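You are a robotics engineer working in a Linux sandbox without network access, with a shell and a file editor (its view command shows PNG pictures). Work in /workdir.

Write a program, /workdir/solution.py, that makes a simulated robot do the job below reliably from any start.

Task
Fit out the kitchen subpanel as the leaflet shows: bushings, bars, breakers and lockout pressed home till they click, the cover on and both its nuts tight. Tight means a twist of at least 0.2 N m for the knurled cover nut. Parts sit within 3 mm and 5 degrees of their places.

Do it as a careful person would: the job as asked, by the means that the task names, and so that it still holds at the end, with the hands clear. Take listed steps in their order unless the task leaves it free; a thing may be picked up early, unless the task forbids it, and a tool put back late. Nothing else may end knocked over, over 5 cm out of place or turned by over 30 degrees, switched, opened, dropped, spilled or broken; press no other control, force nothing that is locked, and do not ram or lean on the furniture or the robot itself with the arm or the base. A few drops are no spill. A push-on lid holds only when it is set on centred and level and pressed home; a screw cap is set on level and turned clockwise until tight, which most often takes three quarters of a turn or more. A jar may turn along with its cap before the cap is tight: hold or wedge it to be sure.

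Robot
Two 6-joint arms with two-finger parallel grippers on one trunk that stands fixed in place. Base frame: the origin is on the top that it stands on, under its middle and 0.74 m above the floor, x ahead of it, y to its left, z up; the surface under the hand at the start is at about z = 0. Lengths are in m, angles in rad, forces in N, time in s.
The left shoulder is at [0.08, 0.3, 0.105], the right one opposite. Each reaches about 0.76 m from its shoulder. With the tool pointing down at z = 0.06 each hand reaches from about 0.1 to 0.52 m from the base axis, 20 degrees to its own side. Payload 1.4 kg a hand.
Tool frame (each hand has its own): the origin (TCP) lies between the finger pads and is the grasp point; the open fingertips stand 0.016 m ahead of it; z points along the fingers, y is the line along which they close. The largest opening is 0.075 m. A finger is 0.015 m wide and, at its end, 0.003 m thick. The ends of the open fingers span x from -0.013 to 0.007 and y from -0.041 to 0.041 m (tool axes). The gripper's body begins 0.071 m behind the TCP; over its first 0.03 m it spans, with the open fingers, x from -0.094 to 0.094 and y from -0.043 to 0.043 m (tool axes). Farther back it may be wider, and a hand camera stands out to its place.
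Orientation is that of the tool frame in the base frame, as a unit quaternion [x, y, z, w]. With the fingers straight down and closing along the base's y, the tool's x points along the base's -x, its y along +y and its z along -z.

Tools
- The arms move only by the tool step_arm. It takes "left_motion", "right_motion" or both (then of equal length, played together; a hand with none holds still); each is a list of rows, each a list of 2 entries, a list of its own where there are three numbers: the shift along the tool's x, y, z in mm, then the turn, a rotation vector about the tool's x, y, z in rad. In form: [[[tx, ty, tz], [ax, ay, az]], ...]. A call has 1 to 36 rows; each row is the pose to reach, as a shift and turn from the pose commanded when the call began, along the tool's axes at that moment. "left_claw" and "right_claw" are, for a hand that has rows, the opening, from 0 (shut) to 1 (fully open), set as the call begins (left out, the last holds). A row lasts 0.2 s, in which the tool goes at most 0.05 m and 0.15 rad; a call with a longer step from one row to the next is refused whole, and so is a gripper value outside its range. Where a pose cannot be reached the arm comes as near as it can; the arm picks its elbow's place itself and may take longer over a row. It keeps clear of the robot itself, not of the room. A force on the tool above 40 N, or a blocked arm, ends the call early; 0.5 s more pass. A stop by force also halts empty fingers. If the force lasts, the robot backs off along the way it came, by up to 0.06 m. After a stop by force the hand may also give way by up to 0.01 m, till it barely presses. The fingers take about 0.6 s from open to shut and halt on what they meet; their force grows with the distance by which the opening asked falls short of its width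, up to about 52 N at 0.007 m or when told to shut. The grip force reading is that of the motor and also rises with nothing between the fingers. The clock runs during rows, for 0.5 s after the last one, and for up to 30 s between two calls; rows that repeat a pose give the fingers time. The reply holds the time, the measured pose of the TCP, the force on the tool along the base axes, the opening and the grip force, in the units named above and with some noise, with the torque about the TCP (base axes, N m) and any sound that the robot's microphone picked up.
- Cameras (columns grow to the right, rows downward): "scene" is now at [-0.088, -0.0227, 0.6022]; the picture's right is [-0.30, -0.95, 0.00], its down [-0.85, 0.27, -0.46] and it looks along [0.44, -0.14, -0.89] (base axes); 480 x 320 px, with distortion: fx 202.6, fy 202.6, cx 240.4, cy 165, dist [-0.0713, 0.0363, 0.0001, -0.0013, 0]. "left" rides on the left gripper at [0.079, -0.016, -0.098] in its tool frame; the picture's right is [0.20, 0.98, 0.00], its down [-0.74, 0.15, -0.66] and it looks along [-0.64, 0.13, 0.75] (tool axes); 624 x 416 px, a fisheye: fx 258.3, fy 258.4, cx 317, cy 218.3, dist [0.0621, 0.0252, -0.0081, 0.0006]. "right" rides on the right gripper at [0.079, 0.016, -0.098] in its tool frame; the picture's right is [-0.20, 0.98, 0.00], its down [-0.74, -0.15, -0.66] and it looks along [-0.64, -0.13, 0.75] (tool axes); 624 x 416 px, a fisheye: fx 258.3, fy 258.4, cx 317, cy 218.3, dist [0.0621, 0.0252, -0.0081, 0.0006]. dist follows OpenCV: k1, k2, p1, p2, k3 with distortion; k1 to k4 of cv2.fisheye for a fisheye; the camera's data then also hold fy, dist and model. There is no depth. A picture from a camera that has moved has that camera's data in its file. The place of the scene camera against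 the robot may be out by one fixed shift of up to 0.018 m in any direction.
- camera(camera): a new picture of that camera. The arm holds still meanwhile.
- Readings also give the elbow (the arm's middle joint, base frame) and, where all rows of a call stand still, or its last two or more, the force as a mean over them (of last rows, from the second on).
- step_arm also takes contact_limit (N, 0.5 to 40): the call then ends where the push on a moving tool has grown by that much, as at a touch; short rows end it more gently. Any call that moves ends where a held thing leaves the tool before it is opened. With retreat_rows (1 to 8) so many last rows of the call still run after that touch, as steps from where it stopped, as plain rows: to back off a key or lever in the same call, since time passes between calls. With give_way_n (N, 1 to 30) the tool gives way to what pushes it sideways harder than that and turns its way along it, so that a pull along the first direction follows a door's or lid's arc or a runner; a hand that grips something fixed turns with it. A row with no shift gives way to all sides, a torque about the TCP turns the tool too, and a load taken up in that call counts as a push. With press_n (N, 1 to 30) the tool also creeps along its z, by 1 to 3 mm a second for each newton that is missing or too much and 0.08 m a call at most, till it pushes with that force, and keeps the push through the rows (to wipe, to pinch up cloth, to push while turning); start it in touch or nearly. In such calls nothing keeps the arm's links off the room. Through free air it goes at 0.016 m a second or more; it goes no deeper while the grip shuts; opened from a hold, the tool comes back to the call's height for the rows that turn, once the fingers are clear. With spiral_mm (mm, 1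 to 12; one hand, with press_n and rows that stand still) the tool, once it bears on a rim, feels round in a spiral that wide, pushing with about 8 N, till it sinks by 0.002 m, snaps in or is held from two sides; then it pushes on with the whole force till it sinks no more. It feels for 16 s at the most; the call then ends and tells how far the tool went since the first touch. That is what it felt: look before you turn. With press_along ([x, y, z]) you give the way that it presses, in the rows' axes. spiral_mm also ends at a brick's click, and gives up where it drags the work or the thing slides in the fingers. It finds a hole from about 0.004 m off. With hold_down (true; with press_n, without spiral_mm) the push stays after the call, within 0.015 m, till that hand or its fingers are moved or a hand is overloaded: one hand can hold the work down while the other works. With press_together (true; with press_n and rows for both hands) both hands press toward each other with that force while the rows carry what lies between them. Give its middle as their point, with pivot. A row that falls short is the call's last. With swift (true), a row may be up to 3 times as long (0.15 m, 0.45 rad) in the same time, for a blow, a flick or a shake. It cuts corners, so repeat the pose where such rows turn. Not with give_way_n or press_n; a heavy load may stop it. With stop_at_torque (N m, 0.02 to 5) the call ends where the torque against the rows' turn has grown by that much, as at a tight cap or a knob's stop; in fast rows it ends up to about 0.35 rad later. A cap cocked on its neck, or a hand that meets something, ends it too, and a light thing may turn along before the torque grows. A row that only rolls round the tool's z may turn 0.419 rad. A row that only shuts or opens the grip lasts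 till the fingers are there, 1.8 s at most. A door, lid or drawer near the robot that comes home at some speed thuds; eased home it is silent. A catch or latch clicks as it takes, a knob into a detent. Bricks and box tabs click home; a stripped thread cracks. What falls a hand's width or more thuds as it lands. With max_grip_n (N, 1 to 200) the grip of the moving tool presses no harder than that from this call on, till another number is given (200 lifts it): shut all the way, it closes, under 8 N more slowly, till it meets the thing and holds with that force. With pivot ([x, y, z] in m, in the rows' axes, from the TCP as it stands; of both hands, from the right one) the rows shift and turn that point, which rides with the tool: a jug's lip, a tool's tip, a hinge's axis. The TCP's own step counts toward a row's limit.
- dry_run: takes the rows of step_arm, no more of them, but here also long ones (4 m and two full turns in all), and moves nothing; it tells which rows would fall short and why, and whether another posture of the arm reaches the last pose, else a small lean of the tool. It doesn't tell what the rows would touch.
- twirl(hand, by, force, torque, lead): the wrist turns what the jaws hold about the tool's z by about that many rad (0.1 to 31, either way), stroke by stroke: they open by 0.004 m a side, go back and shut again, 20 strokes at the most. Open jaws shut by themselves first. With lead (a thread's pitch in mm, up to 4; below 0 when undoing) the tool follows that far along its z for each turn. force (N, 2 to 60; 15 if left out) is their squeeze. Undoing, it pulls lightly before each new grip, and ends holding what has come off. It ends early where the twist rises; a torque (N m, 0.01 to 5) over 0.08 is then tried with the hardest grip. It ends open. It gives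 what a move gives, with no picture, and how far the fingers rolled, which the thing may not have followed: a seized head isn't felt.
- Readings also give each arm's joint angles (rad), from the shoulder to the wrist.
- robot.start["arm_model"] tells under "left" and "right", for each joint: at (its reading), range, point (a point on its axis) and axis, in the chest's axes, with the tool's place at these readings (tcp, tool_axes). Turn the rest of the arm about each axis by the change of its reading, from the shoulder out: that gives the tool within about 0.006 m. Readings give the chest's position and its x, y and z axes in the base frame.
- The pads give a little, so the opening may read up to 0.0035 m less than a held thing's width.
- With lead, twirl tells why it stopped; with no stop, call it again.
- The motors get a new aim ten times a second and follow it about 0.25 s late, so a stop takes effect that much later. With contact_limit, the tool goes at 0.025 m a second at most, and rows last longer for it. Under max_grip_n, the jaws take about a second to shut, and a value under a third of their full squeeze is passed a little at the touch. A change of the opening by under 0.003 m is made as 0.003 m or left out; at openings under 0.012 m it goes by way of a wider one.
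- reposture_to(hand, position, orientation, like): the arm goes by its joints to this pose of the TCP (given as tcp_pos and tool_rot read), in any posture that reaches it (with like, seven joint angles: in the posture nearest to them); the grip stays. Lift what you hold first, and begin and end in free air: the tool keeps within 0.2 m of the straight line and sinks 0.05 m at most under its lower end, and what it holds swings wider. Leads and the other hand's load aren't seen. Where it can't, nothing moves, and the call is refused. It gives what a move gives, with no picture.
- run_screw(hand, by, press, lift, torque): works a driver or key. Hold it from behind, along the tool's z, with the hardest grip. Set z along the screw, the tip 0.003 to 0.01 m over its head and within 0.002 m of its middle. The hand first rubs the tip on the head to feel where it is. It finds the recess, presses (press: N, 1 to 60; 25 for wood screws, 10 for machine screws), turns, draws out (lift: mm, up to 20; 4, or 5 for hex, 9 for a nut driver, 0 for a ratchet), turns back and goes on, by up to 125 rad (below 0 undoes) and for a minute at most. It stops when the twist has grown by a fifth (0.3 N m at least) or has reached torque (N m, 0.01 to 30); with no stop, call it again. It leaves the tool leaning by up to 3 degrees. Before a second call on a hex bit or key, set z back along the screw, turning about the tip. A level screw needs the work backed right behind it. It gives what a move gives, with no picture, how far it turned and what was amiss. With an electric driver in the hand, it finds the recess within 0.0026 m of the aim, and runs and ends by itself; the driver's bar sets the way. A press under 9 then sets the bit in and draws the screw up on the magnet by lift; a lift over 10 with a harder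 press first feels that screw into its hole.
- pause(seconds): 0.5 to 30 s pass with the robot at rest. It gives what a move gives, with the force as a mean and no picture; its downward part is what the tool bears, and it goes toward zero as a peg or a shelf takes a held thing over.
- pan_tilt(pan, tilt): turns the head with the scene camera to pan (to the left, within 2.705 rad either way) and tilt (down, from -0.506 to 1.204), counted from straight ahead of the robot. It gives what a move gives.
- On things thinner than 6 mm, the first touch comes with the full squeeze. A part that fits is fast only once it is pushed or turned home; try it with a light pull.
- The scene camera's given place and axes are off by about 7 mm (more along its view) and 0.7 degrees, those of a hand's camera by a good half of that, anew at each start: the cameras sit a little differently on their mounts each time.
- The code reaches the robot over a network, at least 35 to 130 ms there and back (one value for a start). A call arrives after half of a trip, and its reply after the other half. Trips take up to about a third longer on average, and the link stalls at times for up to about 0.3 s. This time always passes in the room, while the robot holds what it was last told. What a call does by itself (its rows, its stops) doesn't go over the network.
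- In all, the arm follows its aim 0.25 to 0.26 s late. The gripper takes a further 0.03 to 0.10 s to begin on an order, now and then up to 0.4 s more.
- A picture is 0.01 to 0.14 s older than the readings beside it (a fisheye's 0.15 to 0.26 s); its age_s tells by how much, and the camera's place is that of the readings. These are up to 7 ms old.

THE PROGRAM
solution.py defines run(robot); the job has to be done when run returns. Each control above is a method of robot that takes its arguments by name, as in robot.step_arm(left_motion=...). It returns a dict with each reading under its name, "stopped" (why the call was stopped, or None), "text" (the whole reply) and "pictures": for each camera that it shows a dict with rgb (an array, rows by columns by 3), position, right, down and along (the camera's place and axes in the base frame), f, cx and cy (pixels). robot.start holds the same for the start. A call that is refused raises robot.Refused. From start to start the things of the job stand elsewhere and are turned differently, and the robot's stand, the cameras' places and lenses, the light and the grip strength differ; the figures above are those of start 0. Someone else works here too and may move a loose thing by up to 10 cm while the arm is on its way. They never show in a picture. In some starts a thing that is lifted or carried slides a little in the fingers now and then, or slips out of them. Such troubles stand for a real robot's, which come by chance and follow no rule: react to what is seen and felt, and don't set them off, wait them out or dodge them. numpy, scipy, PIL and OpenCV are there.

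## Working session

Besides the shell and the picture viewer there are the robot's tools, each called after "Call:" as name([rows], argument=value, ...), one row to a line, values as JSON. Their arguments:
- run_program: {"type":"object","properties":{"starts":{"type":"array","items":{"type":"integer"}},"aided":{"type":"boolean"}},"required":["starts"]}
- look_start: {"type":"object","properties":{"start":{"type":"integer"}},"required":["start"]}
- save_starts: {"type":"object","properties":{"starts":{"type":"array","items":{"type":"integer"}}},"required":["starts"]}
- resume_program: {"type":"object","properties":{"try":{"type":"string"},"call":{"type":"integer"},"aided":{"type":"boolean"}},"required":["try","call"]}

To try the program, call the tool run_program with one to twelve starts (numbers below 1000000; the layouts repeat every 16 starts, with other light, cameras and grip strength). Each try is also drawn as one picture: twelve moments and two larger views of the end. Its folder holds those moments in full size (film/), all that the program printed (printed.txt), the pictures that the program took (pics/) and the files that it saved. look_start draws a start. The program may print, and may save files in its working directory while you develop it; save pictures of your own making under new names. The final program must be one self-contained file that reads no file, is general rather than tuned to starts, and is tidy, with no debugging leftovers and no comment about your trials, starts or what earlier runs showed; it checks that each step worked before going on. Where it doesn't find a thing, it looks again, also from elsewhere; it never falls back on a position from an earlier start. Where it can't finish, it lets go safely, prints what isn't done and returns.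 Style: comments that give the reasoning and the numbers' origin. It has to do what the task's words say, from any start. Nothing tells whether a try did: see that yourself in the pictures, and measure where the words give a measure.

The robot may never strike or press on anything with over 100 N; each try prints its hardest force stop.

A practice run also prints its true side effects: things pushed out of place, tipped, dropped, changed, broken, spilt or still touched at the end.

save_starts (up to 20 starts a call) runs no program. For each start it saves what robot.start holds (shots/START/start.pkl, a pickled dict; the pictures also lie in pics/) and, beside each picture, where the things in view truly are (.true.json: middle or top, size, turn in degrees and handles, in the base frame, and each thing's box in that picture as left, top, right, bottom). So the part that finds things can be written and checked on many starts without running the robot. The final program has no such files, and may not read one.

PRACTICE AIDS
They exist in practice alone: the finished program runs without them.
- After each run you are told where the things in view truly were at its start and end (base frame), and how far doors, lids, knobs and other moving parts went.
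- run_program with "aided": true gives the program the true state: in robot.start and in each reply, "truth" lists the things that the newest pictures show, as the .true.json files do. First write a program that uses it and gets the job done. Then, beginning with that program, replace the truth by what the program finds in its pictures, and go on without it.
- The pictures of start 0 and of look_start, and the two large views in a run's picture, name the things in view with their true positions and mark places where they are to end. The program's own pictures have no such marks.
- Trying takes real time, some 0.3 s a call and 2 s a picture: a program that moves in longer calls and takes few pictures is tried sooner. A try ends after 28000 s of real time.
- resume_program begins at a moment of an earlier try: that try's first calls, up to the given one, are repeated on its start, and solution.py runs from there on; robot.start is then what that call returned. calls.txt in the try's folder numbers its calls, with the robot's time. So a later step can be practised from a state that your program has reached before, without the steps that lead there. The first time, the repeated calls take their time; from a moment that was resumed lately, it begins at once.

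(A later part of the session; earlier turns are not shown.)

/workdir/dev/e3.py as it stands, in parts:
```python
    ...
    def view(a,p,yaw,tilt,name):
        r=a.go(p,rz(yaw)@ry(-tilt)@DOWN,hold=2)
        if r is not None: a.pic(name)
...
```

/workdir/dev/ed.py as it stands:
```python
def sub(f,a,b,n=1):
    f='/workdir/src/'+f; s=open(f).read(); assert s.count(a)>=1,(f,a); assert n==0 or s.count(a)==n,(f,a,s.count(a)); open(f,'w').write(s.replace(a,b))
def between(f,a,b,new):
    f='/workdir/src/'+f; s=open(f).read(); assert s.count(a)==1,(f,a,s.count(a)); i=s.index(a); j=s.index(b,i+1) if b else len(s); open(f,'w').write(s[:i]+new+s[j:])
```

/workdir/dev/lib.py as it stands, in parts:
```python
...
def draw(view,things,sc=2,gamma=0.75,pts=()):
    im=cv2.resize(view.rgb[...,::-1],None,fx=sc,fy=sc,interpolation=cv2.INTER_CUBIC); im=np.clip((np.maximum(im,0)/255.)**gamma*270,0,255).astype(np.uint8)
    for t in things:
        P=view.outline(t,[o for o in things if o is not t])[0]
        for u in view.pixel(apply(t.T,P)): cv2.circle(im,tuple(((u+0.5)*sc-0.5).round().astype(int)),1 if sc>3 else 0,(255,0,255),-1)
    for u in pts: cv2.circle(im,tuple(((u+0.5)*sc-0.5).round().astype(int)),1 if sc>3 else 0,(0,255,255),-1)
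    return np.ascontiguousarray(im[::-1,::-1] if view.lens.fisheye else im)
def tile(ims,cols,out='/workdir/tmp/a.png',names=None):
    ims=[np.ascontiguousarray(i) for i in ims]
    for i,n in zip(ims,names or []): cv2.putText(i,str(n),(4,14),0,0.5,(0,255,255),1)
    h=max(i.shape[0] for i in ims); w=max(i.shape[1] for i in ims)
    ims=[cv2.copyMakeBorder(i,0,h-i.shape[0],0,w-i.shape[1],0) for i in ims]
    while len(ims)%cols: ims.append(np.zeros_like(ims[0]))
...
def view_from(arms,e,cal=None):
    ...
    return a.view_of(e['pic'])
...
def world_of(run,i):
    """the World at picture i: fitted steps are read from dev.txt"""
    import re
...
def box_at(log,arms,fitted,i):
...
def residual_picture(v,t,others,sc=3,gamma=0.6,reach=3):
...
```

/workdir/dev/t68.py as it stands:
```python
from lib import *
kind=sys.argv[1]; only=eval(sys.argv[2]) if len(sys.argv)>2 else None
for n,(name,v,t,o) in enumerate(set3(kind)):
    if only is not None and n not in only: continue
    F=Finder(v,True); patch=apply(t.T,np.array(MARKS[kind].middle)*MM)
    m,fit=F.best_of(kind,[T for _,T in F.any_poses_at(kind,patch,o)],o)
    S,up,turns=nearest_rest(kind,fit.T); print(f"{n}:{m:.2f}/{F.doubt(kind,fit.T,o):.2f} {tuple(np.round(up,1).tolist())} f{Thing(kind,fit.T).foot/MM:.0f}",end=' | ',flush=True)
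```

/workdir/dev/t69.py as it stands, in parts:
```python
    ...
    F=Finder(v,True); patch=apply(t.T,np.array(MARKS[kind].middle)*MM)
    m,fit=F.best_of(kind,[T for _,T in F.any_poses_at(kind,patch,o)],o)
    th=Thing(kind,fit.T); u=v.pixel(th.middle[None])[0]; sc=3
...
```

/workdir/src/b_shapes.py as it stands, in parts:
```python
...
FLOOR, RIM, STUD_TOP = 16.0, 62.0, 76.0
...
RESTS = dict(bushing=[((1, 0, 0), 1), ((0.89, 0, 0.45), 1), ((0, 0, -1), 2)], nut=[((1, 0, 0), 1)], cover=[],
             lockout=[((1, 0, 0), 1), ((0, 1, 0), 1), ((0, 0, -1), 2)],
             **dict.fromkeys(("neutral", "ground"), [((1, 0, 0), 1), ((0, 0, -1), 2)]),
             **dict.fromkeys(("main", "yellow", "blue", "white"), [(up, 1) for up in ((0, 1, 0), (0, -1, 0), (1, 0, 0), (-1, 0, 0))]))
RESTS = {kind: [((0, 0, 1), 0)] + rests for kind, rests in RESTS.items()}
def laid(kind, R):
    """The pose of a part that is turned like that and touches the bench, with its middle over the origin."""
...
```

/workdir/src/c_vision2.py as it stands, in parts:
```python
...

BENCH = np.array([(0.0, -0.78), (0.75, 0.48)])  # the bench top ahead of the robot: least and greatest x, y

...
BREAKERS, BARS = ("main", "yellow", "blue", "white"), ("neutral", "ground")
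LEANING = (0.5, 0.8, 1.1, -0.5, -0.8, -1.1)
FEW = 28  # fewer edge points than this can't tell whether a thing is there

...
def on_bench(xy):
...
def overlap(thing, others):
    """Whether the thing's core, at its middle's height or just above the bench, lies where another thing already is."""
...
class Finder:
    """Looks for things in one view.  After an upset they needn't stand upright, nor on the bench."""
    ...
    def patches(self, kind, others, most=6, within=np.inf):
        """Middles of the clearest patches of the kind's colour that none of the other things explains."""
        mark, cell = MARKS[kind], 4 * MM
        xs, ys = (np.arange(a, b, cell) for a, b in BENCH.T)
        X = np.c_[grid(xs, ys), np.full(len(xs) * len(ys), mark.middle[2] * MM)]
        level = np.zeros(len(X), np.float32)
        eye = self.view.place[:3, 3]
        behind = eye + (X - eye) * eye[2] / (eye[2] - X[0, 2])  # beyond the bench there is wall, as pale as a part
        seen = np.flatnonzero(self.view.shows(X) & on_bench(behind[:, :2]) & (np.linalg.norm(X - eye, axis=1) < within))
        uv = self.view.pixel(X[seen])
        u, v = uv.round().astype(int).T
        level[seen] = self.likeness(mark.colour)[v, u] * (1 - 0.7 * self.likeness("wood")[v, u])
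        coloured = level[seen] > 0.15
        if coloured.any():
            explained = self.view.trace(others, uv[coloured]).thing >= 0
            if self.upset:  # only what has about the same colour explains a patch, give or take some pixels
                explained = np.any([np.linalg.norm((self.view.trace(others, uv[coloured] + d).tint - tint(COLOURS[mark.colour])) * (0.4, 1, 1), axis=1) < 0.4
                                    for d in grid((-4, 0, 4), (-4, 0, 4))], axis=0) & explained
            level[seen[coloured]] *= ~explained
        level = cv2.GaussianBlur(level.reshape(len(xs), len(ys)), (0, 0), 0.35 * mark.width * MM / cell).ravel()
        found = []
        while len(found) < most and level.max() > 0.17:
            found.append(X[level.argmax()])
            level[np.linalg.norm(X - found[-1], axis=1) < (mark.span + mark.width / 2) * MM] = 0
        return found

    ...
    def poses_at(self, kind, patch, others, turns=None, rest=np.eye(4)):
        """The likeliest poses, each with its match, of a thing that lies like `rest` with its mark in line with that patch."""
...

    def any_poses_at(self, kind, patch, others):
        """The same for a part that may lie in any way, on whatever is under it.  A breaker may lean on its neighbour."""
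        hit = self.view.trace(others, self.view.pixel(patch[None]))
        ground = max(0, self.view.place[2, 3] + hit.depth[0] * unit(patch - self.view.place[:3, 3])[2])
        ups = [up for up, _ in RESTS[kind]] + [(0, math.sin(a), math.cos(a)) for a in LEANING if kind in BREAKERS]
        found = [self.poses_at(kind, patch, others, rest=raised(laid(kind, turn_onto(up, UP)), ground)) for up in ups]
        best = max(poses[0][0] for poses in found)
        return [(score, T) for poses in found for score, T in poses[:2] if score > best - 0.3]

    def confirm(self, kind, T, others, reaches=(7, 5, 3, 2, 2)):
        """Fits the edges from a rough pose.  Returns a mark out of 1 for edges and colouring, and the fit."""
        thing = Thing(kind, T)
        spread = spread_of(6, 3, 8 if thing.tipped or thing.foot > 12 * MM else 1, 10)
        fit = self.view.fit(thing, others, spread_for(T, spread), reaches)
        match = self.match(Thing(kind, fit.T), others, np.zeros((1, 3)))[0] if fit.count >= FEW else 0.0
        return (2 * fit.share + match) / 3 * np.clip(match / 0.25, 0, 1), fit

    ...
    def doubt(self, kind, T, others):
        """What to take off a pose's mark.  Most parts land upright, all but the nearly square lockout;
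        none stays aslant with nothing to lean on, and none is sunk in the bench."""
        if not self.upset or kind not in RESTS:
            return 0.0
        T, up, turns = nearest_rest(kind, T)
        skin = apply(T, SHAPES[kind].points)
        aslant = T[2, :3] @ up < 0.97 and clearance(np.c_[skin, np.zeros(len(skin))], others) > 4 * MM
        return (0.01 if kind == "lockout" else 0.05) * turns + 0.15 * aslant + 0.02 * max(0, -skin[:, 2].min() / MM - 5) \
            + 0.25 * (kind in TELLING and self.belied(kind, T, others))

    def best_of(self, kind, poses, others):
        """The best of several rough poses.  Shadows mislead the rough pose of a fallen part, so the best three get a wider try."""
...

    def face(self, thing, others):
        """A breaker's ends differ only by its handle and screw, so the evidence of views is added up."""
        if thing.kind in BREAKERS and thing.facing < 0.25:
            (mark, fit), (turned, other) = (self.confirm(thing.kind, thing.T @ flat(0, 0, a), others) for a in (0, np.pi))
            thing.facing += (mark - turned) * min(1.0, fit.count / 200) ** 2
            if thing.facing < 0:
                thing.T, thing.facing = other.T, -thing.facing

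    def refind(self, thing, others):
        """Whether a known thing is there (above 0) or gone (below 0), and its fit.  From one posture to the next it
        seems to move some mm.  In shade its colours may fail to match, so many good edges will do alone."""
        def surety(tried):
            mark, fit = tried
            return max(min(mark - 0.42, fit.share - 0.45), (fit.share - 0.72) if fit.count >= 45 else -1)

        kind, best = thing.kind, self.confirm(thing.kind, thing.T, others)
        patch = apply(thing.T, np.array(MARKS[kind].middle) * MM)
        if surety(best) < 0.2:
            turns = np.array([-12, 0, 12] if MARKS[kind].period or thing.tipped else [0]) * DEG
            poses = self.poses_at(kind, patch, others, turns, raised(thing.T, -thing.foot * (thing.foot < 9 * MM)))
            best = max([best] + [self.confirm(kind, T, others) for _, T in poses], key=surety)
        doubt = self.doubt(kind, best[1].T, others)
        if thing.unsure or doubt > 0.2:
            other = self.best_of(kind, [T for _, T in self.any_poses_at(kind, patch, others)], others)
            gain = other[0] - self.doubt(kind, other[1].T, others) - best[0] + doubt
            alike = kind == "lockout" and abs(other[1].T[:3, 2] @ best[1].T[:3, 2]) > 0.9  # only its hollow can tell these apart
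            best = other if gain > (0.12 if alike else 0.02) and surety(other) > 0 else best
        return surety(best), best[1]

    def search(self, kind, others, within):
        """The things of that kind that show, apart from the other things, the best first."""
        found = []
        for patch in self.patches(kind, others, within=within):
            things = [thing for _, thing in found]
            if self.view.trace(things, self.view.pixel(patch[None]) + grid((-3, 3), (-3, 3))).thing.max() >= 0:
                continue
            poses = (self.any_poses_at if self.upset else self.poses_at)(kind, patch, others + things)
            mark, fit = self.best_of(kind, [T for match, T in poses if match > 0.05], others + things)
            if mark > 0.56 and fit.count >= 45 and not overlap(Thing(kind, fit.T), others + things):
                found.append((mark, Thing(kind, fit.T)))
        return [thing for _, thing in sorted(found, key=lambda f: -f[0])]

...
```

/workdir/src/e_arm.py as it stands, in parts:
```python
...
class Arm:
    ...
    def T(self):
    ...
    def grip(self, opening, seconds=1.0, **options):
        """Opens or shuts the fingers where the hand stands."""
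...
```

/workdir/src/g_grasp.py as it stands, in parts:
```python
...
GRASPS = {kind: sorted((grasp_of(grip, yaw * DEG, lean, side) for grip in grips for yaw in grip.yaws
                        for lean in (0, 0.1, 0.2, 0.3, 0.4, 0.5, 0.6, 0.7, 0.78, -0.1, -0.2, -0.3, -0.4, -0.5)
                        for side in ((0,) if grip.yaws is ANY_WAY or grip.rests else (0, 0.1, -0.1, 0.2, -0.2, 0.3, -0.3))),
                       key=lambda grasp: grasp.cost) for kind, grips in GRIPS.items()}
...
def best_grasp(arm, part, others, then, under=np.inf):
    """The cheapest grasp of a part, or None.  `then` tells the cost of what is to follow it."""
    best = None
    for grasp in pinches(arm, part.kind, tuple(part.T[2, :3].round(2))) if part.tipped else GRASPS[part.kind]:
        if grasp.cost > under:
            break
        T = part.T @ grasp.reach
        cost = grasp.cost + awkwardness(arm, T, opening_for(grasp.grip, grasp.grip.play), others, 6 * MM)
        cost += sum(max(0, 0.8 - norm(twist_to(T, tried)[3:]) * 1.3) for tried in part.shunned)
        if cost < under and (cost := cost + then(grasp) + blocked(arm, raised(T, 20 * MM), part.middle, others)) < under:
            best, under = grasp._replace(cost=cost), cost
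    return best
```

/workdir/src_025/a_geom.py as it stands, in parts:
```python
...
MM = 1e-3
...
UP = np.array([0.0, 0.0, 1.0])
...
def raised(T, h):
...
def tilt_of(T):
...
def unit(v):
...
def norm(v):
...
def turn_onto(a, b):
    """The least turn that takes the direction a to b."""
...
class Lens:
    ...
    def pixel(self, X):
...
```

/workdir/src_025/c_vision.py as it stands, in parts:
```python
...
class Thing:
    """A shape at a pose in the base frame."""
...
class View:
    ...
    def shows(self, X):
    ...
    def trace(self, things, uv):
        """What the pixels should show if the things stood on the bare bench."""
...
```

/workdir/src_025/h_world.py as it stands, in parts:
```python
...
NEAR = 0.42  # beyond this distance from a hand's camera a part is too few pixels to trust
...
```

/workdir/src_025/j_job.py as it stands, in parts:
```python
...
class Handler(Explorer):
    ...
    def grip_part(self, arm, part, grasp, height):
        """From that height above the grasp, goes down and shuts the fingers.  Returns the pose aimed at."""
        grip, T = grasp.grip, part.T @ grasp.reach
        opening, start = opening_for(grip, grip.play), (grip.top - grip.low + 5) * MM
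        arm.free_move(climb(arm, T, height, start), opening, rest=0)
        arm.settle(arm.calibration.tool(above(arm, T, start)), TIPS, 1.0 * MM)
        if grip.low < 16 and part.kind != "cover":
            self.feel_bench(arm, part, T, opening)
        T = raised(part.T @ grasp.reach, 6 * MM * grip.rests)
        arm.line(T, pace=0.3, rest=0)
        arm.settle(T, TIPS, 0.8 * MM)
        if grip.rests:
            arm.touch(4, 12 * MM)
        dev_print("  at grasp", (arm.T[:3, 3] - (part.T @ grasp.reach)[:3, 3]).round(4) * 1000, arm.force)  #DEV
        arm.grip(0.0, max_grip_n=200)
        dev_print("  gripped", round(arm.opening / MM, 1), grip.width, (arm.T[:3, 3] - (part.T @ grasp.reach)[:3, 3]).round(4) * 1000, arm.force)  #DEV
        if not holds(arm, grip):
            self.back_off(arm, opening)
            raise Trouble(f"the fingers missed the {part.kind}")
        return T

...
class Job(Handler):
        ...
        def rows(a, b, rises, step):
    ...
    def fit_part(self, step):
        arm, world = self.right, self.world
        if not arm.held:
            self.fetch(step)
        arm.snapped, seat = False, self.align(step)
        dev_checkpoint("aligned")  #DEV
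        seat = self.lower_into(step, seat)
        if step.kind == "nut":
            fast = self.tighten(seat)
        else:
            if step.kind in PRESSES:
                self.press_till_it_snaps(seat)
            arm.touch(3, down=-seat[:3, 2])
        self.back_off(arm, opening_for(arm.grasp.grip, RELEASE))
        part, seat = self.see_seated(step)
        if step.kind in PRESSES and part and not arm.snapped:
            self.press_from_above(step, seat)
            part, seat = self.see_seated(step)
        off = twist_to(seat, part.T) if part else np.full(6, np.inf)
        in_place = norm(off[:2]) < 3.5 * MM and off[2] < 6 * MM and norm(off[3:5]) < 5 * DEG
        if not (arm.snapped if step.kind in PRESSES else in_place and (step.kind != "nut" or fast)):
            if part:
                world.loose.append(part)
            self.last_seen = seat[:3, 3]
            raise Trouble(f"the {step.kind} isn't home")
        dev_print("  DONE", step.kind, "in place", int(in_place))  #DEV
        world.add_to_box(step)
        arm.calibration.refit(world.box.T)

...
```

View /workdir/tmp/a.png

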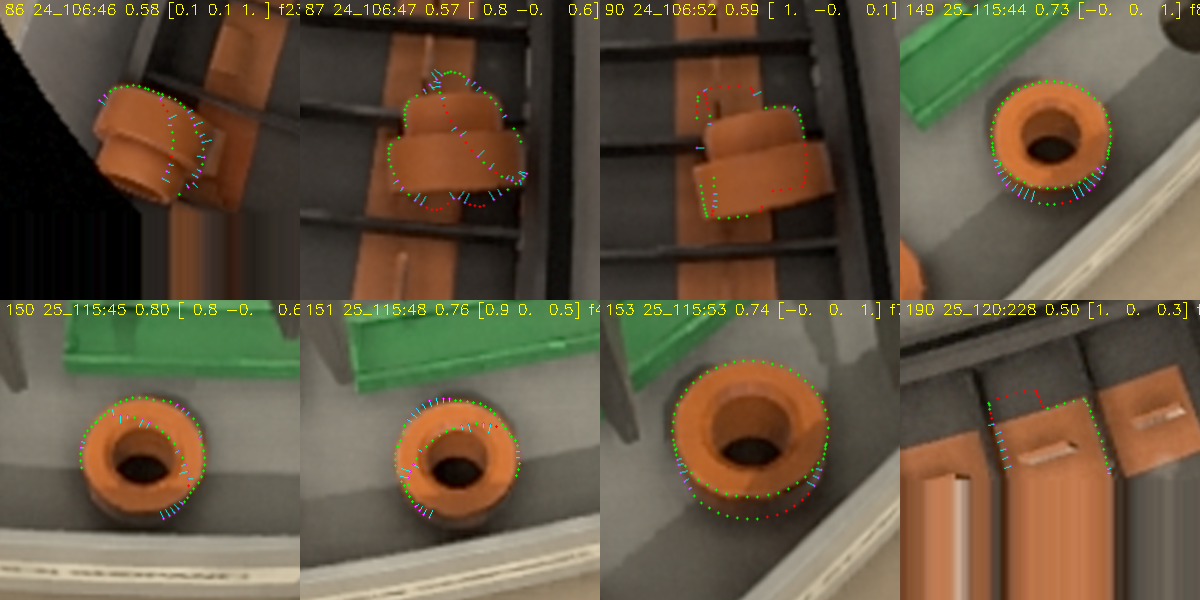

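```bash
cd /workdir/dev && cat > /tmp/p1.py <<'EOF'
from ed import *
sub('c_vision2.py','(0.01 if kind == "lockout" else 0.05) * turns','(0.02 if kind == "lockout" else 0.05) * turns')
sub('c_vision2.py','''LEANING = (0.5, 0.8, 1.1, -0.5, -0.8, -1.1)
''','''# How a fallen part may lean on something: by these angles (rad) toward its own x, and toward its own y.
LEANING = dict(bushing=((0.45, 2.5), ()), nut=((0.45, 0.9), ()), cover=((0.22, -0.22), (0.2, -0.2)), lockout=((0.7,), (0.4, 0.9)),
               **dict.fromkeys(BARS, ((0.7, 2.3), (0.25, 0.55))),
               **dict.fromkeys(BREAKERS, ((0.35, 0.8, -0.35, -0.8), (0.5, 0.8, 1.1, -0.5, -0.8, -1.1))))
''')
between('c_vision2.py','    def any_poses_at(self','    def confirm(self','')
sub('c_vision2.py','''    def face(self, thing, others):''','''    def best_at(self, kind, patch, others):
        """The best pose of a part whose mark is in line with that patch.  After an upset it may lie in any way on
        whatever is under it; failing that, it may lean on something, or lie on the box's rim or in one of its holes."""
        def best_lying(ups, grounds):
            found = [self.poses_at(kind, patch, others, rest=raised(laid(kind, turn_onto(up, UP)), z)) for up in ups for z in grounds]
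            least = max(0.05, max(poses[0][0] for poses in found) - 0.3)
            return self.best_of(kind, [T for poses in found for match, T in poses[:2 if self.upset else 3] if match > least], others)

        def worth(tried):
            return tried[0] - self.doubt(kind, tried[1].T, others) if tried[1] else -1

        if not self.upset:
            return best_lying([UP], [0])
        eye, ups = self.view.place[:3, 3], [up for up, _ in RESTS[kind]]
        hit = self.view.trace(others, self.view.pixel(patch[None]))
        ground = max(0, eye[2] + hit.depth[0] * unit(patch - eye)[2])
        tried = [best_lying(ups, [ground])]
        if 0.3 < worth(tried[0]) < 0.82:
            toward_x, toward_y = LEANING[kind]
            leaning = [(math.sin(a), 0, math.cos(a)) for a in toward_x] + [(0, math.sin(a), math.cos(a)) for a in toward_y]
            grounds = [z * MM for z in (0, FLOOR - 10.5, FLOOR, RIM) if ground and abs(z * MM - ground) > 4 * MM]
            tried += [best_lying(leaning, [ground] + grounds[:1])] + [best_lying(ups, [z]) for z in grounds]
        return max(tried, key=worth)

    def face(self, thing, others):''')
sub('c_vision2.py','''            other = self.best_of(kind, [T for _, T in self.any_poses_at(kind, patch, others)], others)
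            gain = other[0] - self.doubt(kind, other[1].T, others) - best[0] + doubt
            alike = kind == "lockout" and abs(other[1].T[:3, 2] @ best[1].T[:3, 2]) > 0.9  # only its hollow can tell these apart
            best = other if gain > (0.12 if alike else 0.02) and surety(other) > 0 else best
''','''            mark, fit = other = self.best_at(kind, patch, others)
            if fit and surety(other) > 0:
                alike = kind == "lockout" and abs(fit.T[:3, 2] @ best[1].T[:3, 2]) > 0.9  # only its hollow can tell these apart
                best = other if mark - self.doubt(kind, fit.T, others) - best[0] + doubt > (0.12 if alike else 0.02) else best
''')
sub('c_vision2.py','''            poses = (self.any_poses_at if self.upset else self.poses_at)(kind, patch, others + things)
            mark, fit = self.best_of(kind, [T for match, T in poses if match > 0.05], others + things)
''','''            mark, fit = self.best_at(kind, patch, others + things)
''')
sub('g_grasp.py','''if part.tipped else GRASPS[part.kind]:''','''if tilt_of(part.T) > 0.35 else GRASPS[part.kind]:''')
sub('j_job.py','''        if grip.low < 16 and part.kind != "cover":''','''        if grip.low < 16 and part.kind != "cover" and not (grip.yaws and part.tipped):''')
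EOF
PYTHONPATH=. python /tmp/p1.py; sed -i 's/F.best_of(kind,\[T for _,T in F.any_poses_at(kind,patch,o)\],o)/F.best_at(kind,patch,o)/' t68.py t69.py; grep -n "any_poses_at" *.py | cut -c1-150; grep "new main" ../runs/02[45]*/dev.txt | cut -c9-150
```

```text
t53.py:11:    for s,T in f.any_poses_at('main',p,o):
t56.py:13:    for s,T in f.any_poses_at('neutral',np.array([0.14,0.083,0.01]),o):
t58.py:7:      for s,T in f.any_poses_at('lockout',p,o):
024_start101/dev.txt:[58s p12 m15]     new main [ 0.428 -0.399 -0.003] -10 up [-0. -0.  1.] -2.6
024_start101/dev.txt:[572s p76 m265]     new main [ 0.44  -0.404 -0.002] -9 up [-0.  0.  1.] -2.3
024_start106/dev.txt:[58s p12 m15]     new main [ 0.391 -0.35  -0.002] -8 up [-0. -0.  1.] -1.9
024_start106/dev.txt:[509s p71 m185]     new main [ 0.39  -0.352 -0.001] -8 up [-0. -0.  1.] -0.7
025_start114/dev.txt:[57s p12 m15]     new main [ 0.429 -0.433 -0.002] -15 up [-0. -0.  1.] -2.4
025_start114/dev.txt:[1158s p166 m406]     new main [ 0.437 -0.428 -0.002] -4 up [-0.  0.  1.] -1.6
025_start115/dev.txt:[55s p11 m14]     new main [ 0.489 -0.366 -0.001] -6 up [-0. -0.  1.] -0.9
025_start115/dev.txt:[1110s p164 m454]     new main [0.111 0.319 0.038] -89 up [ 0.91 -0.12 -0.41] -15.4
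025_start115/dev.txt:[1216s p182 m475]     new main [ 0.185 -0.338  0.016] 117 up [ 0.02 -0.44  0.9 ] 3.7
025_start115/dev.txt:[1255s p185 m478]     new main [ 0.141 -0.198  0.013] -72 up [0.03 0.52 0.85] -1.2
025_start115/dev.txt:[1273s p186 m479]     new main [ 0.102 -0.291  0.038] 142 up [ 1. -0.  0.] 0.4
025_start115/dev.txt:[1767s p236 m679]     new main [ 0.103 -0.368  0.024] -86 up [ 0.07 -0.78  0.63] 0.9
025_start115/dev.txt:[2065s p264 m816]     new main [ 0.551 -0.175  0.042] 3 up [ 0.97  0.1  -0.2 ] -5.2
025_start115/dev.txt:[2325s p291 m894]     new main [0.383 0.031 0.021] 128 up [ 0.09 -0.75  0.66] -2.3
025_start115/dev.txt:[2614s p319 m924]     new main [0.375 0.033 0.021] 125 up [ 0.13 -0.7   0.7 ] -2.3
025_start115/dev.txt:[2778s p334 m940]     new main [ 0.487 -0.188  0.01 ] -14 up [ 0.08 -0.33  0.94] -1.6
025_start115/dev.txt:[3303s p387 m997]     new main [0.394 0.04  0.015] -60 up [0.08 0.75 0.65] -7.4
025_start120/dev.txt:[60s p13 m16]     new main [ 0.417 -0.426 -0.001] 7 up [-0. -0.  1.] -0.7
025_start120/dev.txt:[1138s p210 m391]     new main [ 0.425 -0.427 -0.002] 7 up [-0.  0.  1.] -2.2
025_start124/dev.txt:[49s p9 m12]     new main [ 0.441 -0.409 -0.002] -4 up [-0.  0.  1.] -2.4
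```

```bash
cd /workdir/dev && cat > t70.py <<'EOF'
from lib import *
# t70.py run:idx:kind ... : search in upset mode, with the kind's own entries left out
ims=[];names=[]
for a in sys.argv[1:]:
    run,i,kind=a.split(':'); i=int(i); log,arms,fitted=world_of(run,0); e=log[i]; v=view_from(arms,e); w=box_at(log,arms,fitted,i)
    o=[w.box]+[Thing(k,T) for k,T in e['things'][1:] if k!=kind]; t0=time.process_time()
    found=Finder(v,True).search(kind,o,NEAR)
    im=draw(v,found+[],1)
    if found:
        th=found[0]; m=Finder(v,True).confirm(kind,th.T,o)[0]; s=f"{m:.2f} {th.T[2,:3].round(1)} f{th.foot/MM:.0f}"; im=residual_picture(v,th,o,1,0.75)
    else: s='none'
    print(a,s,[f.T[:3,3] for f in found],round(time.process_time()-t0,1)); ims.append(cv2.resize(im,None,fx=0.8,fy=0.8,interpolation=cv2.INTER_AREA)); names.append(f"{a[9:]} {s}")
tile(ims,3,names=names)
EOF
R=025_start115; python t70.py $R:163:main $R:181:main $R:184:main $R:185:main $R:235:main $R:139:main $R:263:main $R:290:main $R:333:main
```

```text
025_start115:163:main none [] 6.2
025_start115:181:main 0.60 [0.4 0.3 0.9] f-5 [array([ 0.125, -0.313,  0.017])] 15.5
025_start115:184:main 0.47 [-0.   0.2  1. ] f6 [array([ 0.131, -0.266,  0.013])] 11.4
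025_start115:185:main 0.45 [0.6 0.1 0.8] f3 [array([ 0.131, -0.314,  0.029])] 13.0
025_start115:235:main 0.60 [ 0.1 -0.8  0.6] f1 [array([ 0.103, -0.368,  0.024])] 3.0
025_start115:139:main 0.66 [-1.  -0.2 -0.1] f-3 [array([ 0.503, -0.182,  0.041])] 3.1
025_start115:263:main 0.76 [ 1.   0.1 -0.2] f-5 [array([ 0.551, -0.175,  0.042])] 16.7
025_start115:290:main none [] 4.7
025_start115:333:main 0.45 [ 0.1 -0.3  0.9] f-2 [array([ 0.487, -0.188,  0.01 ])] 8.1
```

View /workdir/tmp/a.png

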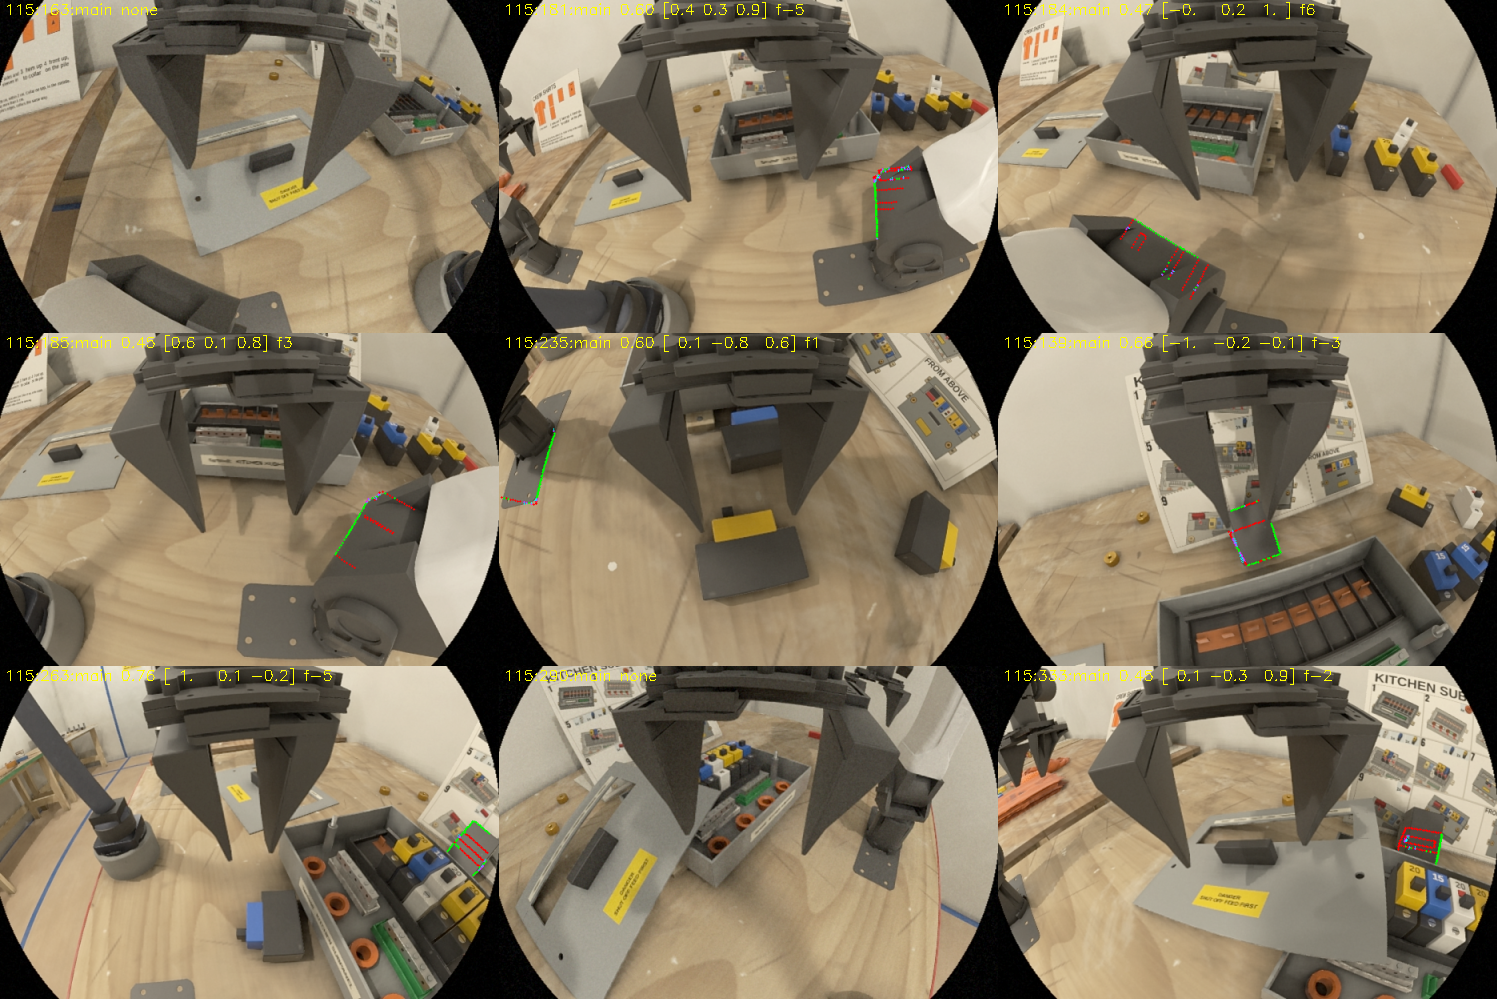

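```bash
cd /workdir/dev && cat > /tmp/p1.py <<'EOF'
from ed import *
sub('c_vision2.py','(0.0, -0.78)','(0.0, -0.8)')
sub('c_vision2.py','''        behind = eye + (X - eye) * eye[2] / (eye[2] - X[0, 2])  # beyond the bench there is wall, as pale as a part
        seen = np.flatnonzero(self.view.shows(X) & on_bench(behind[:, :2]) & (np.linalg.norm(X - eye, axis=1) < within))
''','''        possible = np.linalg.norm(X - eye, axis=1) < within
        if mark.colour == "white":  # beyond the bench there is wall, as pale as a part
            possible &= on_bench((eye + (X - eye) * eye[2] / (eye[2] - X[0, 2]))[:, :2] - (0, 0.02))
        for other in others * (mark.colour == "black"):  # an arm's shoulder is as dark as the main breaker
            possible &= (other.kind != "pedestal") | (np.linalg.norm((X - other.T[:3, 3])[:, :2], axis=1) > 0.15)
        seen = np.flatnonzero(self.view.shows(X) & possible)
''')
sub('j_job.py','''            if part:
                world.loose.append(part)
''','''            if part:
                part.unsure = True
                world.loose.append(part)
''')
EOF
PYTHONPATH=. python /tmp/p1.py; R=025_start115; (python t70.py $R:163:main $R:181:main $R:184:main $R:185:main $R:235:main 025_start124:22:bushing 025_start124:23:bushing $R:278:cover $R:279:cover $R:282:cover 025_start120:227:blue 025_start120:228:blue 025_start120:229:blue $R:45:bushing $R:48:bushing & timeout 570 python t9.py 0 1 2 3 2>&1 | tail -30 | cut -c1-200; wait)
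```

```text
025_start115:163:main none [] 4.1
025_start115:181:main 0.52 [-0.  -0.4  0.9] f-0 [array([ 0.189, -0.343,  0.012])] 8.8
025_start115:184:main none [] 1.0
025_start115:185:main none [] 5.2
025_start115:235:main none [] 0.1
025_start124:22:bushing 0.86 [ 0. -0.  1.] f-4 [array([ 0.22 , -0.362, -0.004]), array([ 0.176, -0.434, -0.004])] 4.1
025_start124:23:bushing 0.86 [-0. -0.  1.] f-4 [array([ 0.174, -0.435, -0.004]), array([ 0.219, -0.363, -0.003])] 4.5
025_start115:278:cover none [] 0.9
025_start115:279:cover none [] 6.9
025_start115:282:cover none [] 11.9
025_start120:227:blue 0.85 [ 0. -0.  1.] f-1 [array([ 0.312, -0.472, -0.001])] 5.0
025_start120:228:blue 0.79 [-0. -0.  1.] f-2 [array([ 0.312, -0.472, -0.002])] 12.4
025_start120:229:blue 0.81 [-0. -0.  1.] f-1 [array([ 0.311, -0.472, -0.001]), array([ 0.386, -0.332,  0.06 ])] 10.3
025_start115:45:bushing 0.75 [ 0.4 -0.1 -0.9] f5 [array([ 0.276, -0.221,  0.031])] 7.5
025_start115:48:bushing none [] 5.8
0 bus bus bus bus:.1/.0 neu:.1/.1 gro:L:.2/.1 mai yel blu whi:.3/.0 yel yel:.1/.0 blu cov:.3/.0 nut:L:.7/.0 nut:L:.8/.0 39
1 bus bus bus bus:.3/.0 neu:.5/.2 gro:L:.2/.0 mai yel blu whi:.2/.0 yel yel blu cov:.3/.0 nut:L:.4/.0 nut:L:.6/.0 36
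2 bus bus bus bus1:.4/.0 neu:.6/.0 gro:.5/.3 mai yel blu whi:.3/.0 yel:.1/.0 yel:.2/.0 blu cov:.3/.0 nut nut:L:.4/.0 44
3 bus bus bus bus:.1/.0 neu:.1/.0 gro:L mai yel blu whi:.2/.0 yel yel:.1/.0 blu cov:.2/.0 nut:L:.4/.0 [nut [0.649 0.005] r=0.659 rake [('left', 0.0, np.float64(0.7), array([-0.054,  0.027]))] 1s] 35
```

View /workdir/tmp/a.png

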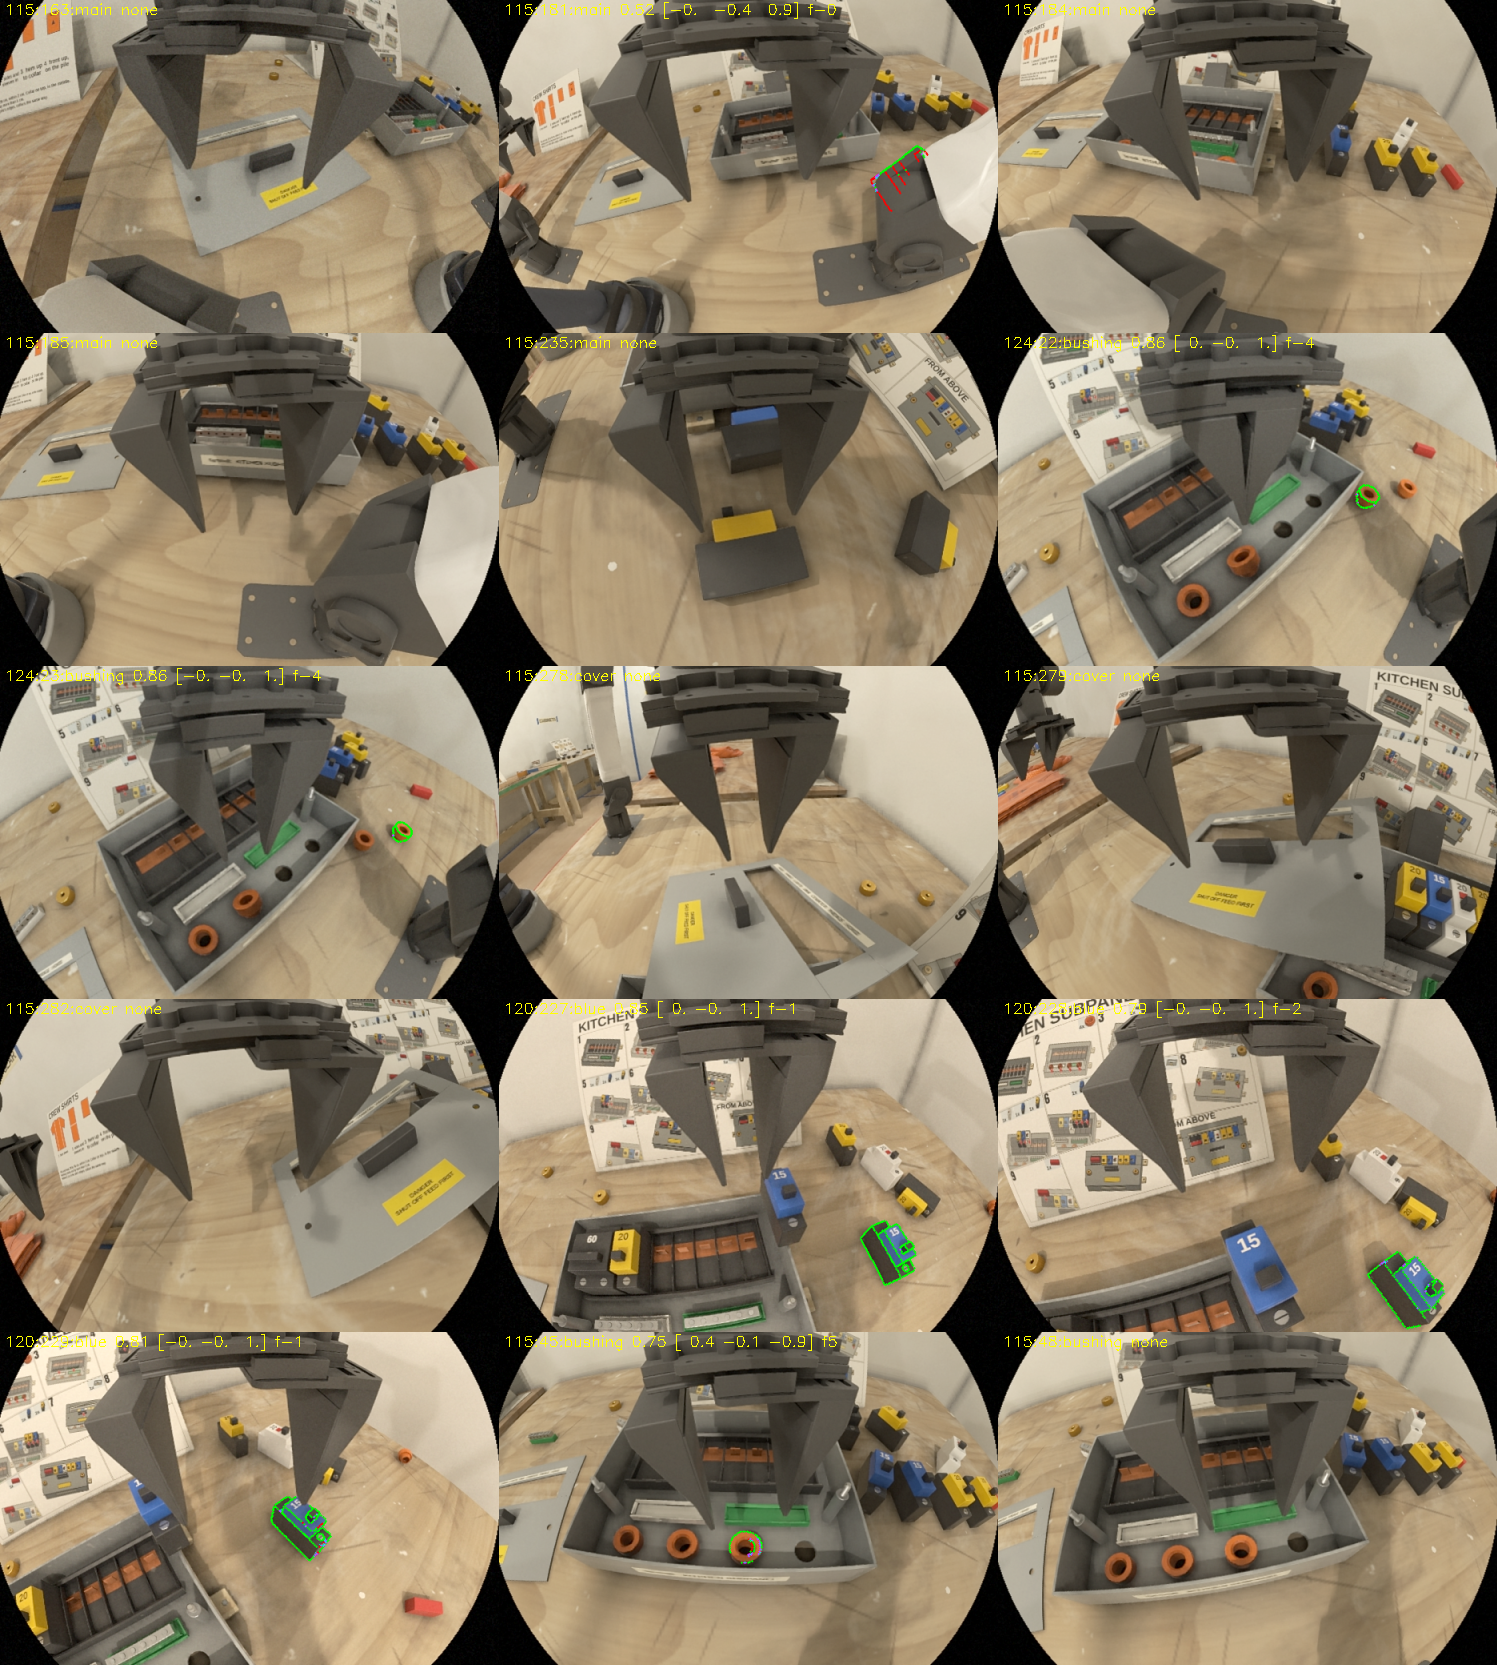

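```bash
cd /workdir/dev && cat > t71.py <<'EOF'
from lib import *
# t71.py run:idx:kind ... : all hypotheses at each patch
for a in sys.argv[1:]:
    run,i,kind=a.split(':'); i=int(i); log,arms,fitted=world_of(run,0); e=log[i]; v=view_from(arms,e); w=box_at(log,arms,fitted,i)
    o=[w.box]+[Thing(k,T) for k,T in e['things'][1:] if k!=kind or 'keep' in os.environ]; F=Finder(v,True); eye=v.place[:3,3]
    for patch in F.patches(kind,o,within=NEAR)[:int(os.environ.get('N',2))]:
        hit=v.trace(o,v.pixel(patch[None])); ground=max(0,eye[2]+hit.depth[0]*unit(patch-eye)[2]); print(a,patch,'ground',round(ground/MM))
        tx,ty=LEANING[kind]; rows=[]
        for up in [u for u,_ in RESTS[kind]]+[(math.sin(a),0,math.cos(a)) for a in tx]+[(0,math.sin(a),math.cos(a)) for a in ty]:
            for z in {0,round(ground/MM),5.5,16,62}:
                if z in (5.5,16) and kind!='bushing': continue
                ps=F.poses_at(kind,patch,o,rest=raised(laid(kind,turn_onto(up,UP)),z*MM)); m,fit=F.best_of(kind,[T for _,T in ps[:2]],o); th=Thing(kind,fit.T)
                rows.append((m-F.doubt(kind,fit.T,o),f"   {np.round(up,1)} z{z} match {ps[0][0]:.2f} mark {m:.2f} doubt {F.doubt(kind,fit.T,o):.2f} n{fit.count} up {fit.T[2,:3].round(2)} f{th.foot/MM:.0f} ov {overlap(th,o)}"))
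        for r in sorted(rows,key=lambda r:-r[0])[:4]: print(r[1])
EOF
R=025_start115; (N=1 python t71.py $R:278:cover $R:279:cover $R:282:cover $R:45:bushing $R:48:bushing > /tmp/a.txt & keep=1 N=1 python t71.py 025_start124:22:bushing 025_start124:23:bushing 025_start120:227:blue 025_start120:228:blue  > /tmp/b.txt; wait; cat /tmp/a.txt /tmp/b.txt)
```

```text
025_start115:278:cover [0.284 0.036 0.003] ground 0
   [ 0.  -0.2  1. ] z0 match 0.58 mark 0.32 doubt 0.00 n789 up [ 0.01 -0.17  0.99] f5 ov False
   [0 0 1] z62 match 0.42 mark 0.29 doubt 0.00 n758 up [ 0.   -0.09  1.  ] f45 ov False
   [0.2 0.  1. ] z0 match 0.53 mark 0.26 doubt 0.00 n688 up [0.21 0.05 0.98] f-5 ov False
   [-0.2  0.   1. ] z0 match 0.37 mark 0.25 doubt 0.00 n742 up [-0.17 -0.06  0.98] f-0 ov True
025_start115:279:cover [0.324 0.024 0.003] ground 0
   [ 0.  -0.2  1. ] z0 match 0.74 mark 0.86 doubt 0.15 n788 up [ 0.   -0.33  0.94] f2 ov True
   [0.2 0.  1. ] z0 match 0.55 mark 0.86 doubt 0.15 n788 up [ 0.   -0.33  0.94] f2 ov True
   [0 0 1] z0 match 0.64 mark 0.37 doubt 0.00 n650 up [-0.  0.  1.] f0 ov False
   [-0.2  0.   1. ] z0 match 0.64 mark 0.31 doubt 0.05 n857 up [-0.15 -0.1   0.98] f-7 ov True
025_start115:282:cover [ 0.34  -0.048  0.003] ground 0
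   [ 0.  -0.2  1. ] z0 match 0.74 mark 0.85 doubt 0.15 n623 up [-0.   -0.33  0.95] f2 ov True
   [-0.2  0.   1. ] z0 match 0.68 mark 0.37 doubt 0.00 n759 up [-0.25  0.    0.97] f-5 ov True
   [0 0 1] z0 match 0.65 mark 0.34 doubt 0.00 n618 up [ 0.02 -0.    1.  ] f1 ov True
   [0.  0.2 1. ] z0 match 0.65 mark 0.33 doubt 0.00 n662 up [0.01 0.21 0.98] f6 ov True
025_start115:45:bushing [ 0.284 -0.224  0.016] ground 16
   [0.4 0.  0.9] z0 match 0.79 mark 0.93 doubt 0.00 n54 up [ 0.39 -0.02  0.92] f0 ov True
   [0 0 1] z0 match 0.78 mark 0.91 doubt 0.00 n55 up [ 0. -0.  1.] f4 ov True
   [0.4 0.  0.9] z5.5 match 0.74 mark 0.87 doubt 0.00 n48 up [0.51 0.01 0.86] f1 ov True
   [0.4 0.  0.9] z16 match 0.63 mark 0.82 doubt 0.00 n52 up [0.28 0.15 0.95] f5 ov True
025_start115:48:bushing [ 0.404 -0.108  0.016] ground 20
   [0.4 0.  0.9] z0 match 0.69 mark 0.66 doubt 0.00 n45 up [ 0.45 -0.04  0.89] f0 ov True
   [0.4 0.  0.9] z5.5 match 0.58 mark 0.55 doubt 0.00 n46 up [ 0.46 -0.19  0.87] f3 ov True
   [0.9 0.  0.4] z0 match 0.80 mark 0.55 doubt 0.05 n33 up [0.87 0.09 0.49] f1 ov True
   [ 0.6  0.  -0.8] z16 match 0.44 mark 0.58 doubt 0.10 n41 up [ 0.68  0.01 -0.73] f17 ov True
025_start124:22:bushing [ 0.396 -0.12   0.016] ground 20
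   [0.4 0.  0.9] z0 match 0.67 mark 0.72 doubt 0.00 n43 up [0.51 0.   0.86] f-0 ov True
   [0.4 0.  0.9] z5.5 match 0.54 mark 0.62 doubt 0.00 n52 up [0.51 0.12 0.85] f5 ov True
   [0.9 0.  0.4] z0 match 0.79 mark 0.64 doubt 0.05 n31 up [0.89 0.02 0.45] f1 ov True
   [1 0 0] z0 match 0.64 mark 0.50 doubt 0.05 n30 up [ 1.  -0.  -0.1] f-2 ov True
025_start124:23:bushing [ 0.396 -0.124  0.016] ground 20
   [0.4 0.  0.9] z0 match 0.63 mark 0.66 doubt 0.00 n34 up [0.49 0.07 0.87] f-1 ov True
   [0.4 0.  0.9] z5.5 match 0.52 mark 0.59 doubt 0.05 n49 up [0.56 0.01 0.83] f5 ov True
   [ 0.6  0.  -0.8] z0 match 0.65 mark 0.57 doubt 0.10 n32 up [ 0.63  0.14 -0.77] f-2 ov True
   [ 0.6  0.  -0.8] z5.5 match 0.50 mark 0.49 doubt 0.10 n48 up [ 0.55 -0.04 -0.84] f3 ov True
025_start120:227:blue [ 0.404 -0.348  0.051] ground 0
   [0 0 1] z62 match 0.54 mark 0.83 doubt 0.00 n235 up [ 0.   -0.01  1.  ] f61 ov False
   [0.  0.5 0.9] z62 match 0.51 mark 0.83 doubt 0.00 n236 up [ 0.01 -0.01  1.  ] f61 ov False
   [-0.3  0.   0.9] z62 match 0.47 mark 0.82 doubt 0.00 n237 up [ 0.01 -0.02  1.  ] f62 ov False
   [0.3 0.  0.9] z62 match 0.47 mark 0.65 doubt 0.00 n209 up [-0.01  0.03  1.  ] f63 ov False
025_start120:228:blue [ 0.408 -0.336  0.051] ground 0
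   [ 0.  -0.5  0.9] z62 match 0.47 mark 0.78 doubt 0.00 n210 up [-0.01 -0.    1.  ] f61 ov False
   [0.3 0.  0.9] z62 match 0.42 mark 0.78 doubt 0.00 n213 up [-0.01 -0.    1.  ] f61 ov False
   [0 0 1] z62 match 0.62 mark 0.77 doubt 0.00 n214 up [-0.01  0.    1.  ] f60 ov False
   [0.  0.5 0.9] z62 match 0.57 mark 0.77 doubt 0.00 n218 up [-0.01  0.01  1.  ] f60 ov False
```

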